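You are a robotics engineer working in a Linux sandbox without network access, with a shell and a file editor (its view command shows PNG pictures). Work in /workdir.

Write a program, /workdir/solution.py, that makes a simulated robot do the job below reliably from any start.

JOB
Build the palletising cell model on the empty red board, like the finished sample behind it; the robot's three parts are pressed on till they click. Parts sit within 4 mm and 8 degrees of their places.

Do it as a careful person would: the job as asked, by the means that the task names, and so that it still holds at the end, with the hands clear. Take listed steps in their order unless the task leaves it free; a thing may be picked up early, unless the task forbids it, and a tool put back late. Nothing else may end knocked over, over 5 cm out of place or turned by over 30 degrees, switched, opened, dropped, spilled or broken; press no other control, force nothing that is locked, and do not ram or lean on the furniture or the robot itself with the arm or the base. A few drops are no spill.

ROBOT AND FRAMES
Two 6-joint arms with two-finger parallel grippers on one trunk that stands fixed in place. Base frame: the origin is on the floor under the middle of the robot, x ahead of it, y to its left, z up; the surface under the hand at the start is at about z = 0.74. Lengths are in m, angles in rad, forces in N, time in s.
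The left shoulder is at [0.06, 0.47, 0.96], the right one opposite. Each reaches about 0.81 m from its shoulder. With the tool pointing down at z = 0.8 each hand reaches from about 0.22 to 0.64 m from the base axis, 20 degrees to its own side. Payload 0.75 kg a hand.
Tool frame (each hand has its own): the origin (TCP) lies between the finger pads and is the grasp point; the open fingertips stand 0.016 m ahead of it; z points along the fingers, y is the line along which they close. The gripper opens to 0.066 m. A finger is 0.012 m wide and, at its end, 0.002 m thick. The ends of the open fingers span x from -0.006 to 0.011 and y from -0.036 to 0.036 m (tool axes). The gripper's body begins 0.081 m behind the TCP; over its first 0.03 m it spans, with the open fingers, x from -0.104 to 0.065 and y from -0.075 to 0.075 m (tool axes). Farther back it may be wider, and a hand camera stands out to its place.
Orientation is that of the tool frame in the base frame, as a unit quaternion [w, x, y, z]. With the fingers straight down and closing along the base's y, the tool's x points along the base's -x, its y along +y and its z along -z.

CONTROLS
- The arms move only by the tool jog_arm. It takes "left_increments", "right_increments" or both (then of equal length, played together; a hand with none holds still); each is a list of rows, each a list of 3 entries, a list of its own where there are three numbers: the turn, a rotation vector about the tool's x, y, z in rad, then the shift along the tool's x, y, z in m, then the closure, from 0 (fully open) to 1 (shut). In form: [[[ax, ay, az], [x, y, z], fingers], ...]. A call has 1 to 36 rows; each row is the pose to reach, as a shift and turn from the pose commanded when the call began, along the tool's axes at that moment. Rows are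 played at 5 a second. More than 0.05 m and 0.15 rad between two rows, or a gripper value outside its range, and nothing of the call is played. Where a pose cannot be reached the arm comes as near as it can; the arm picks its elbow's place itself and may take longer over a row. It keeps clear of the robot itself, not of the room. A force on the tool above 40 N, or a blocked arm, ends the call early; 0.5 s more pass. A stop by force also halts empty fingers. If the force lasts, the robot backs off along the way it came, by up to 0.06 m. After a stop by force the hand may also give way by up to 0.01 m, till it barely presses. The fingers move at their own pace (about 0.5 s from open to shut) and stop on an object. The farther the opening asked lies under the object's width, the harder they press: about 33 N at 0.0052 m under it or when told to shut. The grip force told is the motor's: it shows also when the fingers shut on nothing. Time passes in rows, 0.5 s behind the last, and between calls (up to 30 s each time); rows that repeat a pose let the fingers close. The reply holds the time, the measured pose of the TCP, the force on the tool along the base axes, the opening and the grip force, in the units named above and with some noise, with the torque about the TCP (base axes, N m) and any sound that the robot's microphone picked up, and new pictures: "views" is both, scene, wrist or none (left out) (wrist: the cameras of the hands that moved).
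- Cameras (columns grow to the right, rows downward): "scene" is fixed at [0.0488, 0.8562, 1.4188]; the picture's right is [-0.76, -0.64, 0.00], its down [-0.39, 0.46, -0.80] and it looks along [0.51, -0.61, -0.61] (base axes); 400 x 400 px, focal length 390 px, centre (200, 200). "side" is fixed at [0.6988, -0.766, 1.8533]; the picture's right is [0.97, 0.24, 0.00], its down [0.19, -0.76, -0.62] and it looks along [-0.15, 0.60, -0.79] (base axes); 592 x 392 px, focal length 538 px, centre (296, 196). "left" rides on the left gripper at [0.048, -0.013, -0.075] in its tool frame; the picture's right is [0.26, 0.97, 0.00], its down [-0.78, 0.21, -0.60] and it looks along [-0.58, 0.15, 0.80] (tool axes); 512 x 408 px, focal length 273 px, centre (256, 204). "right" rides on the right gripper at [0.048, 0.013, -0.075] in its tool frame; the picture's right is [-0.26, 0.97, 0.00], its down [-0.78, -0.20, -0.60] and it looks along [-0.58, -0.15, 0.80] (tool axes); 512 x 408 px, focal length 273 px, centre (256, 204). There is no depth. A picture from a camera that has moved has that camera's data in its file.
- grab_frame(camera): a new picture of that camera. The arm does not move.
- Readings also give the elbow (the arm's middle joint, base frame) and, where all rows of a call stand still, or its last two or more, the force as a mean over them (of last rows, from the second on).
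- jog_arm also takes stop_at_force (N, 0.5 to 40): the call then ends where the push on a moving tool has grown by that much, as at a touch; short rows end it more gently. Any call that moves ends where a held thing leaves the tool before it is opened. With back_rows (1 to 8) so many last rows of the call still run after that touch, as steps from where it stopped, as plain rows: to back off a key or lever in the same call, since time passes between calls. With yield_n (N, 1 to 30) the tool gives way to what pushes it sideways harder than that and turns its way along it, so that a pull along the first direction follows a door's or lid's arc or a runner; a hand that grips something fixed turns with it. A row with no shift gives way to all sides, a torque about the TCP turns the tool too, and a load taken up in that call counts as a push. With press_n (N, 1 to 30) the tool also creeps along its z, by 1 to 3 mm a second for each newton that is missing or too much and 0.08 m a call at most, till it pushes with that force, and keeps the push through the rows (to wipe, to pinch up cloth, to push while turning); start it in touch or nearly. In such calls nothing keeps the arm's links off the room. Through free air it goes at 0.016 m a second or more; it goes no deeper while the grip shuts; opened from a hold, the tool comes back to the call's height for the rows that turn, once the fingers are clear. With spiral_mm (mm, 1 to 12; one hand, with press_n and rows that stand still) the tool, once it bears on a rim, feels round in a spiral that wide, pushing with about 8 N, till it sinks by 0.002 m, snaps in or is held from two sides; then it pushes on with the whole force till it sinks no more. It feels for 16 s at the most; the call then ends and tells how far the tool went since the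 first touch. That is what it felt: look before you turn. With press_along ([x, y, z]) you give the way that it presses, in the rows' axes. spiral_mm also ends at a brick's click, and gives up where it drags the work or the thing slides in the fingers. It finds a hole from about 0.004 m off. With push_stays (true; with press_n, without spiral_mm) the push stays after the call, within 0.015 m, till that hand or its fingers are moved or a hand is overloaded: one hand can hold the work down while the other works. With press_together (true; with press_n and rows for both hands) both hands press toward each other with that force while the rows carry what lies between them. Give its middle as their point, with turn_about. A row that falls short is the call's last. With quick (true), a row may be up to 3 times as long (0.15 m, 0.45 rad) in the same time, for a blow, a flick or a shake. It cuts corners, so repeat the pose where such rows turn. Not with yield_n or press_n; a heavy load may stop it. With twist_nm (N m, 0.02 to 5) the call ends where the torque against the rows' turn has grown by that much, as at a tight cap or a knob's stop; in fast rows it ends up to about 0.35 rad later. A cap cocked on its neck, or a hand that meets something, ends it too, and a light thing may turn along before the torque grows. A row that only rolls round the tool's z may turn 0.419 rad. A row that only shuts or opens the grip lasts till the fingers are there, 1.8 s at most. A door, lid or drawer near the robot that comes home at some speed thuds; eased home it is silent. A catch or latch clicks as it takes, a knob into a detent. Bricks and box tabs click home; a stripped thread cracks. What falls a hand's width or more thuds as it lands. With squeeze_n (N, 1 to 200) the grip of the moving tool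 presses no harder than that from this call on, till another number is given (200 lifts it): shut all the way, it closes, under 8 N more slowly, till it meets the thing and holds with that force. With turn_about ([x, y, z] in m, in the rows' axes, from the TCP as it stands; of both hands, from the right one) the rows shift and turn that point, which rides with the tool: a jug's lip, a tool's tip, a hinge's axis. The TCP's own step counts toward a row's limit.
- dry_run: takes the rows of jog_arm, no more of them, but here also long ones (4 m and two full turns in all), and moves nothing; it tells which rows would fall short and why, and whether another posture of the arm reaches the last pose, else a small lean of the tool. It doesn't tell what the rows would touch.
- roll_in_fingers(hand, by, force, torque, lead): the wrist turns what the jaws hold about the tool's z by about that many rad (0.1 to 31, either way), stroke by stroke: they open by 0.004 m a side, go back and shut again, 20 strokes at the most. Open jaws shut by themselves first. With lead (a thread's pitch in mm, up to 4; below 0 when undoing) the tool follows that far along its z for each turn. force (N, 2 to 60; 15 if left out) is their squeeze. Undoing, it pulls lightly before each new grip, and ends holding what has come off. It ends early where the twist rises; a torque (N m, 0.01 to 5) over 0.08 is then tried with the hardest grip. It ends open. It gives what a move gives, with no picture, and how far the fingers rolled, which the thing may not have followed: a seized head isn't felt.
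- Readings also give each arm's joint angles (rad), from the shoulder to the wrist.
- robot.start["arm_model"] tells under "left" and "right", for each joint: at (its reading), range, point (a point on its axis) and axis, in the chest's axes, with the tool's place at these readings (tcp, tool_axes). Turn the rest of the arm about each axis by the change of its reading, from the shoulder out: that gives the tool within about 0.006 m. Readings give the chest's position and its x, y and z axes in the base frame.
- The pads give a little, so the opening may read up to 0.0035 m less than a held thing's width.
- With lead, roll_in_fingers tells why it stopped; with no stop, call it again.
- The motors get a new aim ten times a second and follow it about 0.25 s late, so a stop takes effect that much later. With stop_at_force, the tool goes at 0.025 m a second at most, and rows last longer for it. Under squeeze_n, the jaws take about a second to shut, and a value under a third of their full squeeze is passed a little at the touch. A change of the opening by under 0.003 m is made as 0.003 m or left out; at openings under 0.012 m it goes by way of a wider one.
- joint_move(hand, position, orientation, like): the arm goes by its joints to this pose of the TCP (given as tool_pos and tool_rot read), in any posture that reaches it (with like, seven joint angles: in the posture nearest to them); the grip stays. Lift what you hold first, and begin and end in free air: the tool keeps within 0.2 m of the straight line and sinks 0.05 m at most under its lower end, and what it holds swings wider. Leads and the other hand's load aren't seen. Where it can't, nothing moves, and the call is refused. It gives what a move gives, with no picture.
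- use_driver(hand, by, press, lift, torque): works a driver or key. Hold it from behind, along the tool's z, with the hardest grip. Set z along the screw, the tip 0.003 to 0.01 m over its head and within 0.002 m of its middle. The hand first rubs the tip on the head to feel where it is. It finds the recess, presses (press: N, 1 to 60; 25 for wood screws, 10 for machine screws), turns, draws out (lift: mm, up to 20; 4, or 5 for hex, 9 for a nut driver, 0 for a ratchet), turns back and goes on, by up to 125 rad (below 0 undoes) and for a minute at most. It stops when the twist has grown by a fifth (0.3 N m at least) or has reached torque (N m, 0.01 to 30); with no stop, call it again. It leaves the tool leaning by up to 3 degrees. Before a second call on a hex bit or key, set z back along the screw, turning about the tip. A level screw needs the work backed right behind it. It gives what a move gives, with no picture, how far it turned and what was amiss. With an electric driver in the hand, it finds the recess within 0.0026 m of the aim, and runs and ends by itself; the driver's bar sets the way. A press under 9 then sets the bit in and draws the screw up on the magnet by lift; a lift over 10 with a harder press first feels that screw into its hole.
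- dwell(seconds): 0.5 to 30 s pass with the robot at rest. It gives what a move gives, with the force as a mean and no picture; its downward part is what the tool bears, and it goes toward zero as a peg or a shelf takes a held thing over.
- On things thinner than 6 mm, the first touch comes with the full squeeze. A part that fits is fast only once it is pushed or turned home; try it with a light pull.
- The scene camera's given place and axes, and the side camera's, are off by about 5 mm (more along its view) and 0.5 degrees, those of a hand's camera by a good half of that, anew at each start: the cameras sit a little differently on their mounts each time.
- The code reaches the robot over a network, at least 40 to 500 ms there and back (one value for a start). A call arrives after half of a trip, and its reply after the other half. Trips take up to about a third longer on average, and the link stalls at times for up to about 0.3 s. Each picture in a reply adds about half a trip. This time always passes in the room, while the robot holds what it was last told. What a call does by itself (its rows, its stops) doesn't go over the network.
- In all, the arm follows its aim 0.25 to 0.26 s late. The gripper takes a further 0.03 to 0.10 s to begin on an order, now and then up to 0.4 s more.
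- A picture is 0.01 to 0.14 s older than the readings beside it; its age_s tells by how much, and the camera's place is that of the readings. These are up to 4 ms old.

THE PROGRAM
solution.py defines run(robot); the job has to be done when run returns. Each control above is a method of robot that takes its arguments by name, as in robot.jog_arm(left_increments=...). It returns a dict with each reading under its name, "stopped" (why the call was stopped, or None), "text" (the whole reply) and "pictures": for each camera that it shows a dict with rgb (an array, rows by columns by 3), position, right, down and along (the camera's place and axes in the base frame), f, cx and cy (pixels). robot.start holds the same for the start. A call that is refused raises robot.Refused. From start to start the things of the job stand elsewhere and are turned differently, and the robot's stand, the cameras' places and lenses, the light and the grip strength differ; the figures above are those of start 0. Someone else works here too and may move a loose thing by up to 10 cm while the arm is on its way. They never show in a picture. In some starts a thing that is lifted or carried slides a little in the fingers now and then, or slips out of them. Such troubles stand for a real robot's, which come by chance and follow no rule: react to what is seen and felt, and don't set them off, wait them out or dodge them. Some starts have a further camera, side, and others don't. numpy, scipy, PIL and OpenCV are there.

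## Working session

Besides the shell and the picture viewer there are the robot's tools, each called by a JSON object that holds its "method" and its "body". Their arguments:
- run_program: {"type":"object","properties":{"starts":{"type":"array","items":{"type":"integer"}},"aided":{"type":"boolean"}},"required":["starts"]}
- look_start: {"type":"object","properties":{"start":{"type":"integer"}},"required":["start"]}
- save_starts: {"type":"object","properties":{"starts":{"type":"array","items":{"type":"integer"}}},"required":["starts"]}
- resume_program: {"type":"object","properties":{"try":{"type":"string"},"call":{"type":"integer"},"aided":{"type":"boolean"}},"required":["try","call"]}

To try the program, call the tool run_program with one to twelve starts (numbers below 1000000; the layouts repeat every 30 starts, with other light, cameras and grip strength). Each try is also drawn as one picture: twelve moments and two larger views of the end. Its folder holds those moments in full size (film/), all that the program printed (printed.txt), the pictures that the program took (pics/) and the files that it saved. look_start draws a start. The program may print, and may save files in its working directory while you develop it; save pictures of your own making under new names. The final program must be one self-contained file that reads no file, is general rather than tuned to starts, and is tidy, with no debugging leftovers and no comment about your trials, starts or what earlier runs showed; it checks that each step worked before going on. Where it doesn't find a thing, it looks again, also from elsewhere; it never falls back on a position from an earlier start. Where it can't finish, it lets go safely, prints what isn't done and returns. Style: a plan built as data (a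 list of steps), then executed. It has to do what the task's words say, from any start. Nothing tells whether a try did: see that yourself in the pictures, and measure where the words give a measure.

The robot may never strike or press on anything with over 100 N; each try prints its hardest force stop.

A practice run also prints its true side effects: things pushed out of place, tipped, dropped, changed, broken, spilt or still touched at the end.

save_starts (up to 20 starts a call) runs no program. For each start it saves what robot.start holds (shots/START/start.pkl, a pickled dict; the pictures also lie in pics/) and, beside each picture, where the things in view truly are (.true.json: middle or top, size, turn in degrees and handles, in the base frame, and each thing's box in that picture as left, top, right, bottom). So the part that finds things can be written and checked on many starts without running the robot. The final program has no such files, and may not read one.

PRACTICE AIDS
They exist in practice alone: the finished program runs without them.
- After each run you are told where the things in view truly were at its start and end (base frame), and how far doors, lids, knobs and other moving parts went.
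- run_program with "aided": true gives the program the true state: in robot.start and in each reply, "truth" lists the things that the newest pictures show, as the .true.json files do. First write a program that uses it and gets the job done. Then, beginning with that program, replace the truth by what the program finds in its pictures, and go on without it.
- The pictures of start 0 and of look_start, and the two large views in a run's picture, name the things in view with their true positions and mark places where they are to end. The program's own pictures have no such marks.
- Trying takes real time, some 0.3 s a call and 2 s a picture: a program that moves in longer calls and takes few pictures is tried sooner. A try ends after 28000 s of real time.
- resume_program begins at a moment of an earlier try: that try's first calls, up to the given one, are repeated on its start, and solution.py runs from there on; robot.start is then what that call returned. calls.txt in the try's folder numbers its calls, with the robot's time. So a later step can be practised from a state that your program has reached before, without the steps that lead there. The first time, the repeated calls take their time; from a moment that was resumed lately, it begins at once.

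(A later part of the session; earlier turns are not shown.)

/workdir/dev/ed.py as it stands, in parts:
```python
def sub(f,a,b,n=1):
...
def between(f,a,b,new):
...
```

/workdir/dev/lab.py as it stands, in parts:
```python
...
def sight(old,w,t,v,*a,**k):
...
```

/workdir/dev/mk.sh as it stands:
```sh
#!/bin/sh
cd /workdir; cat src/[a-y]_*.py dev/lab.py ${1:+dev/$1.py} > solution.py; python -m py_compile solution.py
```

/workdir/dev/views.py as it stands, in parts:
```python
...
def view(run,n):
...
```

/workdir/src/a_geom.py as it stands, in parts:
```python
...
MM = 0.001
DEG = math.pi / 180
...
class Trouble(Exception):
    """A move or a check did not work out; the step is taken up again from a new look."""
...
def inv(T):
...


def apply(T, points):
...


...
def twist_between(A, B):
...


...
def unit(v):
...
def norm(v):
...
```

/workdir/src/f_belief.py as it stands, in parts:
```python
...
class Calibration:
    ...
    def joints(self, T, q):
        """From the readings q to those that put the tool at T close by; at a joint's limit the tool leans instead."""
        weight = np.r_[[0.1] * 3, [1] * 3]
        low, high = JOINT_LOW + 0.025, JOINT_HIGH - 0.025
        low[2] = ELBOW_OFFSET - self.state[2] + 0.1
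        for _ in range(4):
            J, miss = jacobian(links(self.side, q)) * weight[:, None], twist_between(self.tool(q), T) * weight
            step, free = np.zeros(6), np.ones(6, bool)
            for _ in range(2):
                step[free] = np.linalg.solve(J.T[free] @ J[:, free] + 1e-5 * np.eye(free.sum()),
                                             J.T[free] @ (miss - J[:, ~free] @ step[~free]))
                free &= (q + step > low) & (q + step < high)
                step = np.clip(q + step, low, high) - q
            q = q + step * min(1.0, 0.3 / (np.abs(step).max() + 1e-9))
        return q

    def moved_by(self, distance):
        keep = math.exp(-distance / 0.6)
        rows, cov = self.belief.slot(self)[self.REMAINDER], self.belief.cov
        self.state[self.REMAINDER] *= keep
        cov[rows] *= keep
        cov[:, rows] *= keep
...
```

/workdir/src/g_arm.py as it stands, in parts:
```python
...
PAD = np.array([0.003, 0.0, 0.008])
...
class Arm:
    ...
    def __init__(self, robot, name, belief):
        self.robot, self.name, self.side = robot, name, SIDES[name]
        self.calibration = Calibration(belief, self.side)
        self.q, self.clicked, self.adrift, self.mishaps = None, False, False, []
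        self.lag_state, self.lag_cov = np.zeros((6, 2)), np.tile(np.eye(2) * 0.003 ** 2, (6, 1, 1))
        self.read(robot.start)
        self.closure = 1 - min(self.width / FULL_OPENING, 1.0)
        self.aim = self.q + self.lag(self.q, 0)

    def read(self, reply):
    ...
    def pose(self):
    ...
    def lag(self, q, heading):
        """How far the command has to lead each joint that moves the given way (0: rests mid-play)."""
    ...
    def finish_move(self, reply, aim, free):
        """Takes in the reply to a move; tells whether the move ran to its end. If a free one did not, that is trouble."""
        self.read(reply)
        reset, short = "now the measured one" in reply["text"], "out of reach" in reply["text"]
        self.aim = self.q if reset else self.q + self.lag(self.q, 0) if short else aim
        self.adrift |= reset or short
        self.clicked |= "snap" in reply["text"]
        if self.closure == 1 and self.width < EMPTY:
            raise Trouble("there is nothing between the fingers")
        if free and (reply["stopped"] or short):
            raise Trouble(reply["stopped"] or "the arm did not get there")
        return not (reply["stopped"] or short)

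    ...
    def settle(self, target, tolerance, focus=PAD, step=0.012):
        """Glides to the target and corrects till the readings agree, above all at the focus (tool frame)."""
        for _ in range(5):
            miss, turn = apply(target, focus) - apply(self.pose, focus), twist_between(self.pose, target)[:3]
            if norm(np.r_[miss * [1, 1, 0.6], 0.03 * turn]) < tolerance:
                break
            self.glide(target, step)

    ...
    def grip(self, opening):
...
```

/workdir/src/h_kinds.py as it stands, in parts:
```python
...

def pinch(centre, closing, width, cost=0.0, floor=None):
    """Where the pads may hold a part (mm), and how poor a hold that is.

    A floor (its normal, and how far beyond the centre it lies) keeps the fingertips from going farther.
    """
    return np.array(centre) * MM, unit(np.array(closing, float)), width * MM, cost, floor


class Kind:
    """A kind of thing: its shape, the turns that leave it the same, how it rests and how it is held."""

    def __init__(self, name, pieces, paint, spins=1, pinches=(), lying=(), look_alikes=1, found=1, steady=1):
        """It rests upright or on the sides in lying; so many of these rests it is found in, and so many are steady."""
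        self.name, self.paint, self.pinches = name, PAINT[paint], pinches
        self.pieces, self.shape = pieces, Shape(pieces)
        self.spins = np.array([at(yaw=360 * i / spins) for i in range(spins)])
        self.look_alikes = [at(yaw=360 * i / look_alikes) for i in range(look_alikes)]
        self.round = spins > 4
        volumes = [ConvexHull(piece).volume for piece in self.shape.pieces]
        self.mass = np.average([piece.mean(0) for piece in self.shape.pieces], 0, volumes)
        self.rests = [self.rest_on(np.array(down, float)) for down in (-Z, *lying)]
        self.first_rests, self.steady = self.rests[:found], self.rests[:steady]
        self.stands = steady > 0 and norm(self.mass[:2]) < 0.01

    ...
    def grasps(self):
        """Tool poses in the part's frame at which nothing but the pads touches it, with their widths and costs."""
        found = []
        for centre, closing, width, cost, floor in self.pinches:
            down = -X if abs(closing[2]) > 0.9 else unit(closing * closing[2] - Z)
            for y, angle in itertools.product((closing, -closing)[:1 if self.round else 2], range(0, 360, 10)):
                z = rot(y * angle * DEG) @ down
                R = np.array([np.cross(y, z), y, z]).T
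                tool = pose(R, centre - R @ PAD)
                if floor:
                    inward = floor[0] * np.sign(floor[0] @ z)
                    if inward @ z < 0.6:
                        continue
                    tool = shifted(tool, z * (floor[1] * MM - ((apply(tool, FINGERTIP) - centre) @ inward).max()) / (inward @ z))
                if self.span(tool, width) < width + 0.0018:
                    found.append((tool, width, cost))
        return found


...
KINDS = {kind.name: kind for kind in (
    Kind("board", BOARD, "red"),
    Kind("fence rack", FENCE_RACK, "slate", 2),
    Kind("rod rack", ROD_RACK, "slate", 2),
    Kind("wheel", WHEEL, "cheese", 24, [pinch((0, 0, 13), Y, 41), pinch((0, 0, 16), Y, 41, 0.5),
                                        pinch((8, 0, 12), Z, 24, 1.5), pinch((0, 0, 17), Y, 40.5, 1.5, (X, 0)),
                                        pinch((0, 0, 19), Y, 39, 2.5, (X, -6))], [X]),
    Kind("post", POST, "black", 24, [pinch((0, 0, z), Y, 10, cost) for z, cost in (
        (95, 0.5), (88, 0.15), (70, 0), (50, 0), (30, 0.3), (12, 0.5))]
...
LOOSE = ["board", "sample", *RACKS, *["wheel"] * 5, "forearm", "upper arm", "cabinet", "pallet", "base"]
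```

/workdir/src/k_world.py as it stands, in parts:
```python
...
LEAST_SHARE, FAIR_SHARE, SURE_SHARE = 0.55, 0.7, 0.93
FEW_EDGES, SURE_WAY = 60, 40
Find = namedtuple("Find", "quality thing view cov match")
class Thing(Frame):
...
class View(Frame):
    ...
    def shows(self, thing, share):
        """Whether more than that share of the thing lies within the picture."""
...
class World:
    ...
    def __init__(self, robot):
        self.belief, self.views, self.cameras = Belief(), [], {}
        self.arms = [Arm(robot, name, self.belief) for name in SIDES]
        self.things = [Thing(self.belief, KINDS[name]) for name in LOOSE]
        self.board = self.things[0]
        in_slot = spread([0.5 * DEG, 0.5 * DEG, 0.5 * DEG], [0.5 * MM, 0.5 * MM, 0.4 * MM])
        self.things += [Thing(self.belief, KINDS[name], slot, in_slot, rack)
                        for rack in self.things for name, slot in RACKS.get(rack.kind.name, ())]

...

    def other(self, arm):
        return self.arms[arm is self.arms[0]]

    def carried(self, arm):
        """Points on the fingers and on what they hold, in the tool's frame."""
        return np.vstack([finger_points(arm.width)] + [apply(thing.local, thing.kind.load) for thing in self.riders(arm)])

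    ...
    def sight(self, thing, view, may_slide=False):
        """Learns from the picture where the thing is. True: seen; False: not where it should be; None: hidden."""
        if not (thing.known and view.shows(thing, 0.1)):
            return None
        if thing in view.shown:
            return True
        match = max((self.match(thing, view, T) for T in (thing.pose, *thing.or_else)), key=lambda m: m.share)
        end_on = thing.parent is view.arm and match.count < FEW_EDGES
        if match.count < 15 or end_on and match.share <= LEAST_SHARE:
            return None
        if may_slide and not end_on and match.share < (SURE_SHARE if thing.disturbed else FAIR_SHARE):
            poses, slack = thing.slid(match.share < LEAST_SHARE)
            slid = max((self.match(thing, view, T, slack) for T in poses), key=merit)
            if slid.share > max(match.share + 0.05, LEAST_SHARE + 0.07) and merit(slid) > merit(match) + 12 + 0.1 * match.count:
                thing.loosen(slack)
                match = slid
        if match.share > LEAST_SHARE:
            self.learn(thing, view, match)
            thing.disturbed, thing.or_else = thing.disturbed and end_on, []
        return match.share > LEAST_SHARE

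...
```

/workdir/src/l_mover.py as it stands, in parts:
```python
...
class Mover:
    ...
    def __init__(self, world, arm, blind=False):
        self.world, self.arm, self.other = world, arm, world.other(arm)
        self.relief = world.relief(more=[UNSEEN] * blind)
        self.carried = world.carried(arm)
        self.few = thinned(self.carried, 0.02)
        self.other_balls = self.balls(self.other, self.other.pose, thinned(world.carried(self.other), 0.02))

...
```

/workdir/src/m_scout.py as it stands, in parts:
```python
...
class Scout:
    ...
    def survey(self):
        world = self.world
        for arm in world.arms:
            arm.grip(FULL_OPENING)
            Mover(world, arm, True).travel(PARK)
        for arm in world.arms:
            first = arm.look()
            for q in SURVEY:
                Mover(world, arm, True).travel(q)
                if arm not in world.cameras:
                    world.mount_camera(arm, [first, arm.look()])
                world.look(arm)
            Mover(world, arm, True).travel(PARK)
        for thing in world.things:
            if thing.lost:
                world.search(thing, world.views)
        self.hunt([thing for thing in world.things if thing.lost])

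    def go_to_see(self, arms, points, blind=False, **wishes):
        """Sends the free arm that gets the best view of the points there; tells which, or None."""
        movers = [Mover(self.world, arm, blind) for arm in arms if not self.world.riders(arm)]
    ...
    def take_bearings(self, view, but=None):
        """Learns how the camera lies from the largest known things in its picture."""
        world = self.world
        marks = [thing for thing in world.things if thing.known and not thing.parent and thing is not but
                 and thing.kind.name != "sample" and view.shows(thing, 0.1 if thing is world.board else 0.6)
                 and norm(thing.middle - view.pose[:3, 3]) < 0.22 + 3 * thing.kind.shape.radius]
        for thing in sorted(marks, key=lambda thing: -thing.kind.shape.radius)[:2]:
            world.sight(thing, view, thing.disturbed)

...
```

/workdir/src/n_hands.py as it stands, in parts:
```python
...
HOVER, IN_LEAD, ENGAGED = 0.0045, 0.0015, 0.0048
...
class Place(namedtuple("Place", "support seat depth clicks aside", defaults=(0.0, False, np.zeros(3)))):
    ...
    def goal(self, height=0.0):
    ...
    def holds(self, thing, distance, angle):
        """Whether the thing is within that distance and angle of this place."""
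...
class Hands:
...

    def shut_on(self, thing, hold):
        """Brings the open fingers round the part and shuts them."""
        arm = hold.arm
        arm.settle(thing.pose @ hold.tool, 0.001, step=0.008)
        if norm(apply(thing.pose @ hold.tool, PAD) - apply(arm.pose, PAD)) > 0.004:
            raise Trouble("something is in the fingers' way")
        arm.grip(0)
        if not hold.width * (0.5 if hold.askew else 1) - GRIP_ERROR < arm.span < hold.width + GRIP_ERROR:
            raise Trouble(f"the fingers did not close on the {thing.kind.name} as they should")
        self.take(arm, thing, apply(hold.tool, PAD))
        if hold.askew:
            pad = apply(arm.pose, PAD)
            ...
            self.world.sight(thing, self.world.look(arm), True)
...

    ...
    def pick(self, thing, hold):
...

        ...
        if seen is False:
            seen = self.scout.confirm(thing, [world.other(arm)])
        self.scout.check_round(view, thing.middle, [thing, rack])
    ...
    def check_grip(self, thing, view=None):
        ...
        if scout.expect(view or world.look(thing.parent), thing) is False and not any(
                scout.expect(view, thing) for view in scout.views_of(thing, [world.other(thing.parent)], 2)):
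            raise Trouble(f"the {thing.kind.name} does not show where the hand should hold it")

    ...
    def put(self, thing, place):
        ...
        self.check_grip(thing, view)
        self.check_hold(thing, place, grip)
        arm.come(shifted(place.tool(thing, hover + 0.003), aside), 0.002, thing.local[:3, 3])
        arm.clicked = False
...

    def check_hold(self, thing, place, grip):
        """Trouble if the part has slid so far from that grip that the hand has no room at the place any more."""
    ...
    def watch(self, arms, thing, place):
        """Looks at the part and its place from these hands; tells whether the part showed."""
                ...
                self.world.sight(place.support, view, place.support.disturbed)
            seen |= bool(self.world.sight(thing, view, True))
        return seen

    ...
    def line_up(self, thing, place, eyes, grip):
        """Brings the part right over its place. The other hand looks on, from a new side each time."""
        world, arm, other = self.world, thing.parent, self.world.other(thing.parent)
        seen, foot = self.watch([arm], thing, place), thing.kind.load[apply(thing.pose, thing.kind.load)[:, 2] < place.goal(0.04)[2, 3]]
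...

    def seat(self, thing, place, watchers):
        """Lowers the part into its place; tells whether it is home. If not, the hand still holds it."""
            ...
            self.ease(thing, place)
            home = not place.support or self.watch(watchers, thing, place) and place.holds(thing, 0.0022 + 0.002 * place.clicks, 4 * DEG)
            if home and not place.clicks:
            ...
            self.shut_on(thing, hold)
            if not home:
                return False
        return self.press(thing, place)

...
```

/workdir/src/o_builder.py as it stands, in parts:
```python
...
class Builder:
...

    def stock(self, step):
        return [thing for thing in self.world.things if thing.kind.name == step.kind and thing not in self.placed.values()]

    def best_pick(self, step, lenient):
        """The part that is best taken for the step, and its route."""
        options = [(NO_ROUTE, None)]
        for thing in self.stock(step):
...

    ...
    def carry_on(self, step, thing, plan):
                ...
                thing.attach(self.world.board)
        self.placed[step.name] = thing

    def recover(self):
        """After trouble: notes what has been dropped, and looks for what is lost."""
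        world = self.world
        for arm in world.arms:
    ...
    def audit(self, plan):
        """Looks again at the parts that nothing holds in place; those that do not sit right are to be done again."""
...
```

```bash
cd /workdir && cp -r src /tmp/src_026 && cat > /tmp/e1.py <<'E'
exec(open('/workdir/dev/ed.py').read())
# 1 tip pinches
between('src/h_kinds.py','def pinch(','class Kind:','''def pinch(centre, closing, width, cost=0.0, floor=None, short=0.0):
    """Where the pads may hold a part (mm), and how poor a hold that is.

    A floor (its normal, and how far beyond the centre it lies) keeps the fingertips from going farther.
    A hold that stops short takes the part nearer to the fingertips.
    """
    return np.array(centre) * MM, unit(np.array(closing, float)), width * MM, cost, floor, PAD + short * MM * Z


''')
sub('src/h_kinds.py','for centre, closing, width, cost, floor in self.pinches','for centre, closing, width, cost, floor, pad in self.pinches')
sub('src/h_kinds.py','tool = pose(R, centre - R @ PAD)','tool = pose(R, centre - R @ pad)')
between('src/h_kinds.py','pinch((0, 0, 17), Y, 40.5','], [X]),\n    Kind("post"','''pinch((0, 0, 15), Y, 41, 1.5, short=5.5),
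                                        pinch((0, 0, 13), Y, 41, 3, short=10)''')
# 4 partner
sub('src/k_world.py','''        self.things = [Thing(self.belief, KINDS[name]) for name in LOOSE]
''','''        self.arms[1].other, self.arms[0].other = self.arms
        self.things = [Thing(self.belief, KINDS[name]) for name in LOOSE]
''')
between('src/k_world.py','    def other(self, arm):','    def carried(','')
sub('src/l_mover.py','world, arm, world.other(arm)','world, arm, arm.other')
sub('src/n_hands.py','[world.other(arm)]','[arm.other]',0)
sub('src/n_hands.py','[world.other(thing.parent)]','[thing.parent.other]',0)
sub('src/n_hands.py','self.world.other(thing.parent)','thing.parent.other',0)
sub('src/g_arm.py','self.q, self.clicked, self.adrift, self.mishaps = None, False, False, []','self.q, self.other, self.clicked, self.adrift, self.mishaps = None, None, False, False, []')
between('src/g_arm.py','        self.aim = self.q if reset else','        self.clicked |=','''        self.aim = self.q + self.lag(self.q, 0) if short else aim
        self.adrift |= short
        for arm in (self, self.other) if reset else ():
            arm.aim, arm.adrift = arm.q, True
''')
# 5 settle
between('src/g_arm.py','        for _ in range(5):\n            miss','                break','''        for slack in (1, 1, 1, 1.2, 1.4, 1.6, 2, 2.5):
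            miss, turn = apply(target, focus) - apply(self.pose, focus), twist_between(self.pose, target)[:3]
            if norm(np.r_[miss * [1, 1, 0.6], 0.03 * turn]) < slack * tolerance:
''')
# 3, 6 sightings
sub('src/k_world.py','FEW_EDGES, SURE_WAY = 60, 40','FEW_EDGES, SURE_WAY = 90, 40')
sub('src/k_world.py','if not (thing.known and view.shows(thing, 0.1)):','if not (thing.known and view.shows(thing, 0 if thing is self.board else 0.1)):')
between('src/m_scout.py','        marks = [thing for thing in world.things if thing.known and not thing.parent','        for thing in sorted(marks','''        for thing in world.things:
            distance = norm(thing.middle - view.pose[:3, 3])
            if (thing.known and not thing.parent and thing is not but and thing.kind.name != "sample"
                    and view.shows(thing, 0.6 if thing is not world.board else 0.1 if distance > 0.3 else 0)
                    and distance < 0.22 + 3 * thing.kind.shape.radius):
                marks.append(thing)
''')
sub('src/m_scout.py','''largest known things in its picture."""
        world = self.world
''','''largest known things in its picture."""
        world, marks = self.world, []
''')
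E
python /tmp/e1.py && grep -n "\.other(" src/*.py dev/lab.py; sed -n 70,85p src/g_arm.py
```

```text
            h = np.array([1, heading[j]])
            gain = self.lag_cov[j] @ h / (h @ self.lag_cov[j] @ h + AIM_NOISE[j] ** 2)
            self.lag_state[j] += gain * np.clip(surprise[j], -0.01, 0.01)
            self.lag_cov[j] += np.eye(2) * 0.0003 ** 2 - np.outer(gain, h @ self.lag_cov[j])

    def swing(self, goal):
        """Goes straight by the joints to those readings."""
        heading = np.where(np.abs(goal - self.q) > 0.05, np.sign(goal - self.q), 0)
        aim = np.clip(goal + self.lag(goal, heading), JOINT_LOW + 0.005, JOINT_HIGH - 0.005)
        if self.adrift or min(self.q[4] * np.sign(aim[4]), abs(aim[4])) < 0.12:
            self.move_joints(aim)
        self.play([aim] * 3)

    def move_joints(self, aim):
        """Unlike rows, joint moves tell which way the wrist is to bend, and do not build on the last command."""
        for q in joint_line(self.aim, aim, 0.8):
```

```bash
cd /workdir && cat > /tmp/e2.py <<'E'
exec(open('/workdir/dev/ed.py').read())
f='src/n_hands.py'
between(f,'    def shut_on(','        arm.grip(0)','''    def shut_on(self, thing, hold, tool=None):
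        """Brings the open fingers round the part (or to that pose of the tool) and shuts them."""
        arm, tool = hold.arm, thing.pose @ hold.tool if tool is None else tool
        arm.settle(tool, 0.001, step=0.008)
        if norm(apply(tool, PAD) - apply(arm.pose, PAD)) > 0.004:
            raise Trouble("something is in the fingers' way")
''')
sub(f,'seen |= bool(self.world.sight(thing, view, True))','seen |= bool(self.world.sight(thing, view, not seen))')
between(f,'        self.check_hold(thing, place, grip)\n        off =','    def seat(','''        for _ in range(4):
            self.check_hold(thing, place, grip)
            off = norm((thing.pose - place.goal())[:2, 3])
            arm.settle(place.tool(thing, place.depth + HOVER), 0.0007, thing.local[:3, 3], 0.004)
            if off < 0.004 or not place.support:
                return
            self.watch(self.watchers(thing, eyes), thing, place)
        raise Trouble(f"the {thing.kind.name} cannot be brought over its place")

    @staticmethod
    def watchers(thing, eyes):
        """The hands whose cameras are turned to the held part, the one that shows it better first."""
        arms = [thing.parent] + [thing.parent.other] * bool(eyes)
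        return arms if thing.kind.flat else arms[::-1]

''')
sub(f,'if self.seat(thing, place, [arm.other] * bool(eyes) + [arm]):','if self.seat(thing, place, self.watchers(thing, eyes)):')
between(f,'            home = not place.support or','            if not home:\n                return False','''            leeway = 0.0042 if place.clicks else max(0.0022, 0.3 * place.depth)
            home = not place.support or self.watch(watchers, thing, place) and place.holds(thing, leeway, 4 * DEG)
            if home and not place.clicks:
                return True
            slid = apply(inv(arm.pose) @ thing.pose @ hold.tool, PAD) - PAD
            self.shut_on(thing, hold, None if home else arm.pose @ pose(p=slid * [1, 0, 1]))
''')
sub('src/h_kinds.py','''        self.round = spins > 4
''','''        self.round, self.flat = spins > 4, self.shape.high[:, 2].max() < 0.02
''')
f='src/o_builder.py'
between(f,'    def stock(','    def best_pick','''    def stock(self, step):
        """The parts that will do for the step; one that lies at its place already has to be taken."""
        free = [thing for thing in self.world.things if thing.kind.name == step.kind and thing not in self.placed.values()]
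        return [thing for thing in free if thing.known and norm((thing.pose - self.seat(step))[:3, 3]) < 0.03] or free

''')
sub(f,'''        self.placed[step.name] = thing

''','''        self.placed[step.name] = thing
        if any(step.aside):
            self.audit([other for other in plan if other.name in step.after])

''')
E
python /tmp/e2.py && export OMP_NUM_THREADS=1 OPENBLAS_NUM_THREADS=1 && python dev/t_plan.py 30 & 
cd /workdir && sleep 3 && export OMP_NUM_THREADS=1 OPENBLAS_NUM_THREADS=1 && python dev/t_plan.py 44 59; wait
```

```text
30 mawh1 mawh2 mawh3 po3 po1 po2 pa pawh1 ba:T2.3 be ca fe1:P4.1 fe2:P9.7 fe3:4.5 upar:P3.5 fo:P4.4 pawh2:7.4 5+7s
44 mawh1 mawh2 mawh3 po3 po1 po2 pa pawh1 fe1:P8.0 fe2:P8.9 ba:T2.9 be:P5.2 pawh2 ca fe3 upar:P3.7 fo:P4.4 4+6s
59 mawh1 mawh2 mawh3 po3 po1 po2 pa pawh1 pawh2 be:5.1 ca fe1:P7.9 fe2:P8.2 fe3 ba:T3.3 upar:P4.0 fo:P4.2 3+6s
```

```bash
cd /workdir && grep -h "END" runs/026_*/log.txt; free -m | head -2; df -h /workdir | tail -1; du -sh runs; sh dev/mk.sh; wc -l solution.py
```

```text
[878 2140s c177 w1890] END 229 MB
[1133 2563s c208 w2274] END 240 MB
[1030 2376s c188 w2143] END 248 MB
[799 1945s c180 w1909] END 262 MB
[945 1907s c172 w1839] END 263 MB
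[830 1802s c160 w1721] END 266 MB
[909 2211s c196 w1960] END 260 MB
[775 1756s c161 w1714] END 248 MB
[875 2016s c170 w1893] END 248 MB
[1046 2469s c208 w2221] END 246 MB
[1042 2480s c200 w2193] END 259 MB
               total        used        free      shared  buff/cache   available
Mem:            3984         400        2788          13        1047        3584
/dev/vda        252G  5.9G   76G   8% /
4.2G	runs
2776 solution.py
```

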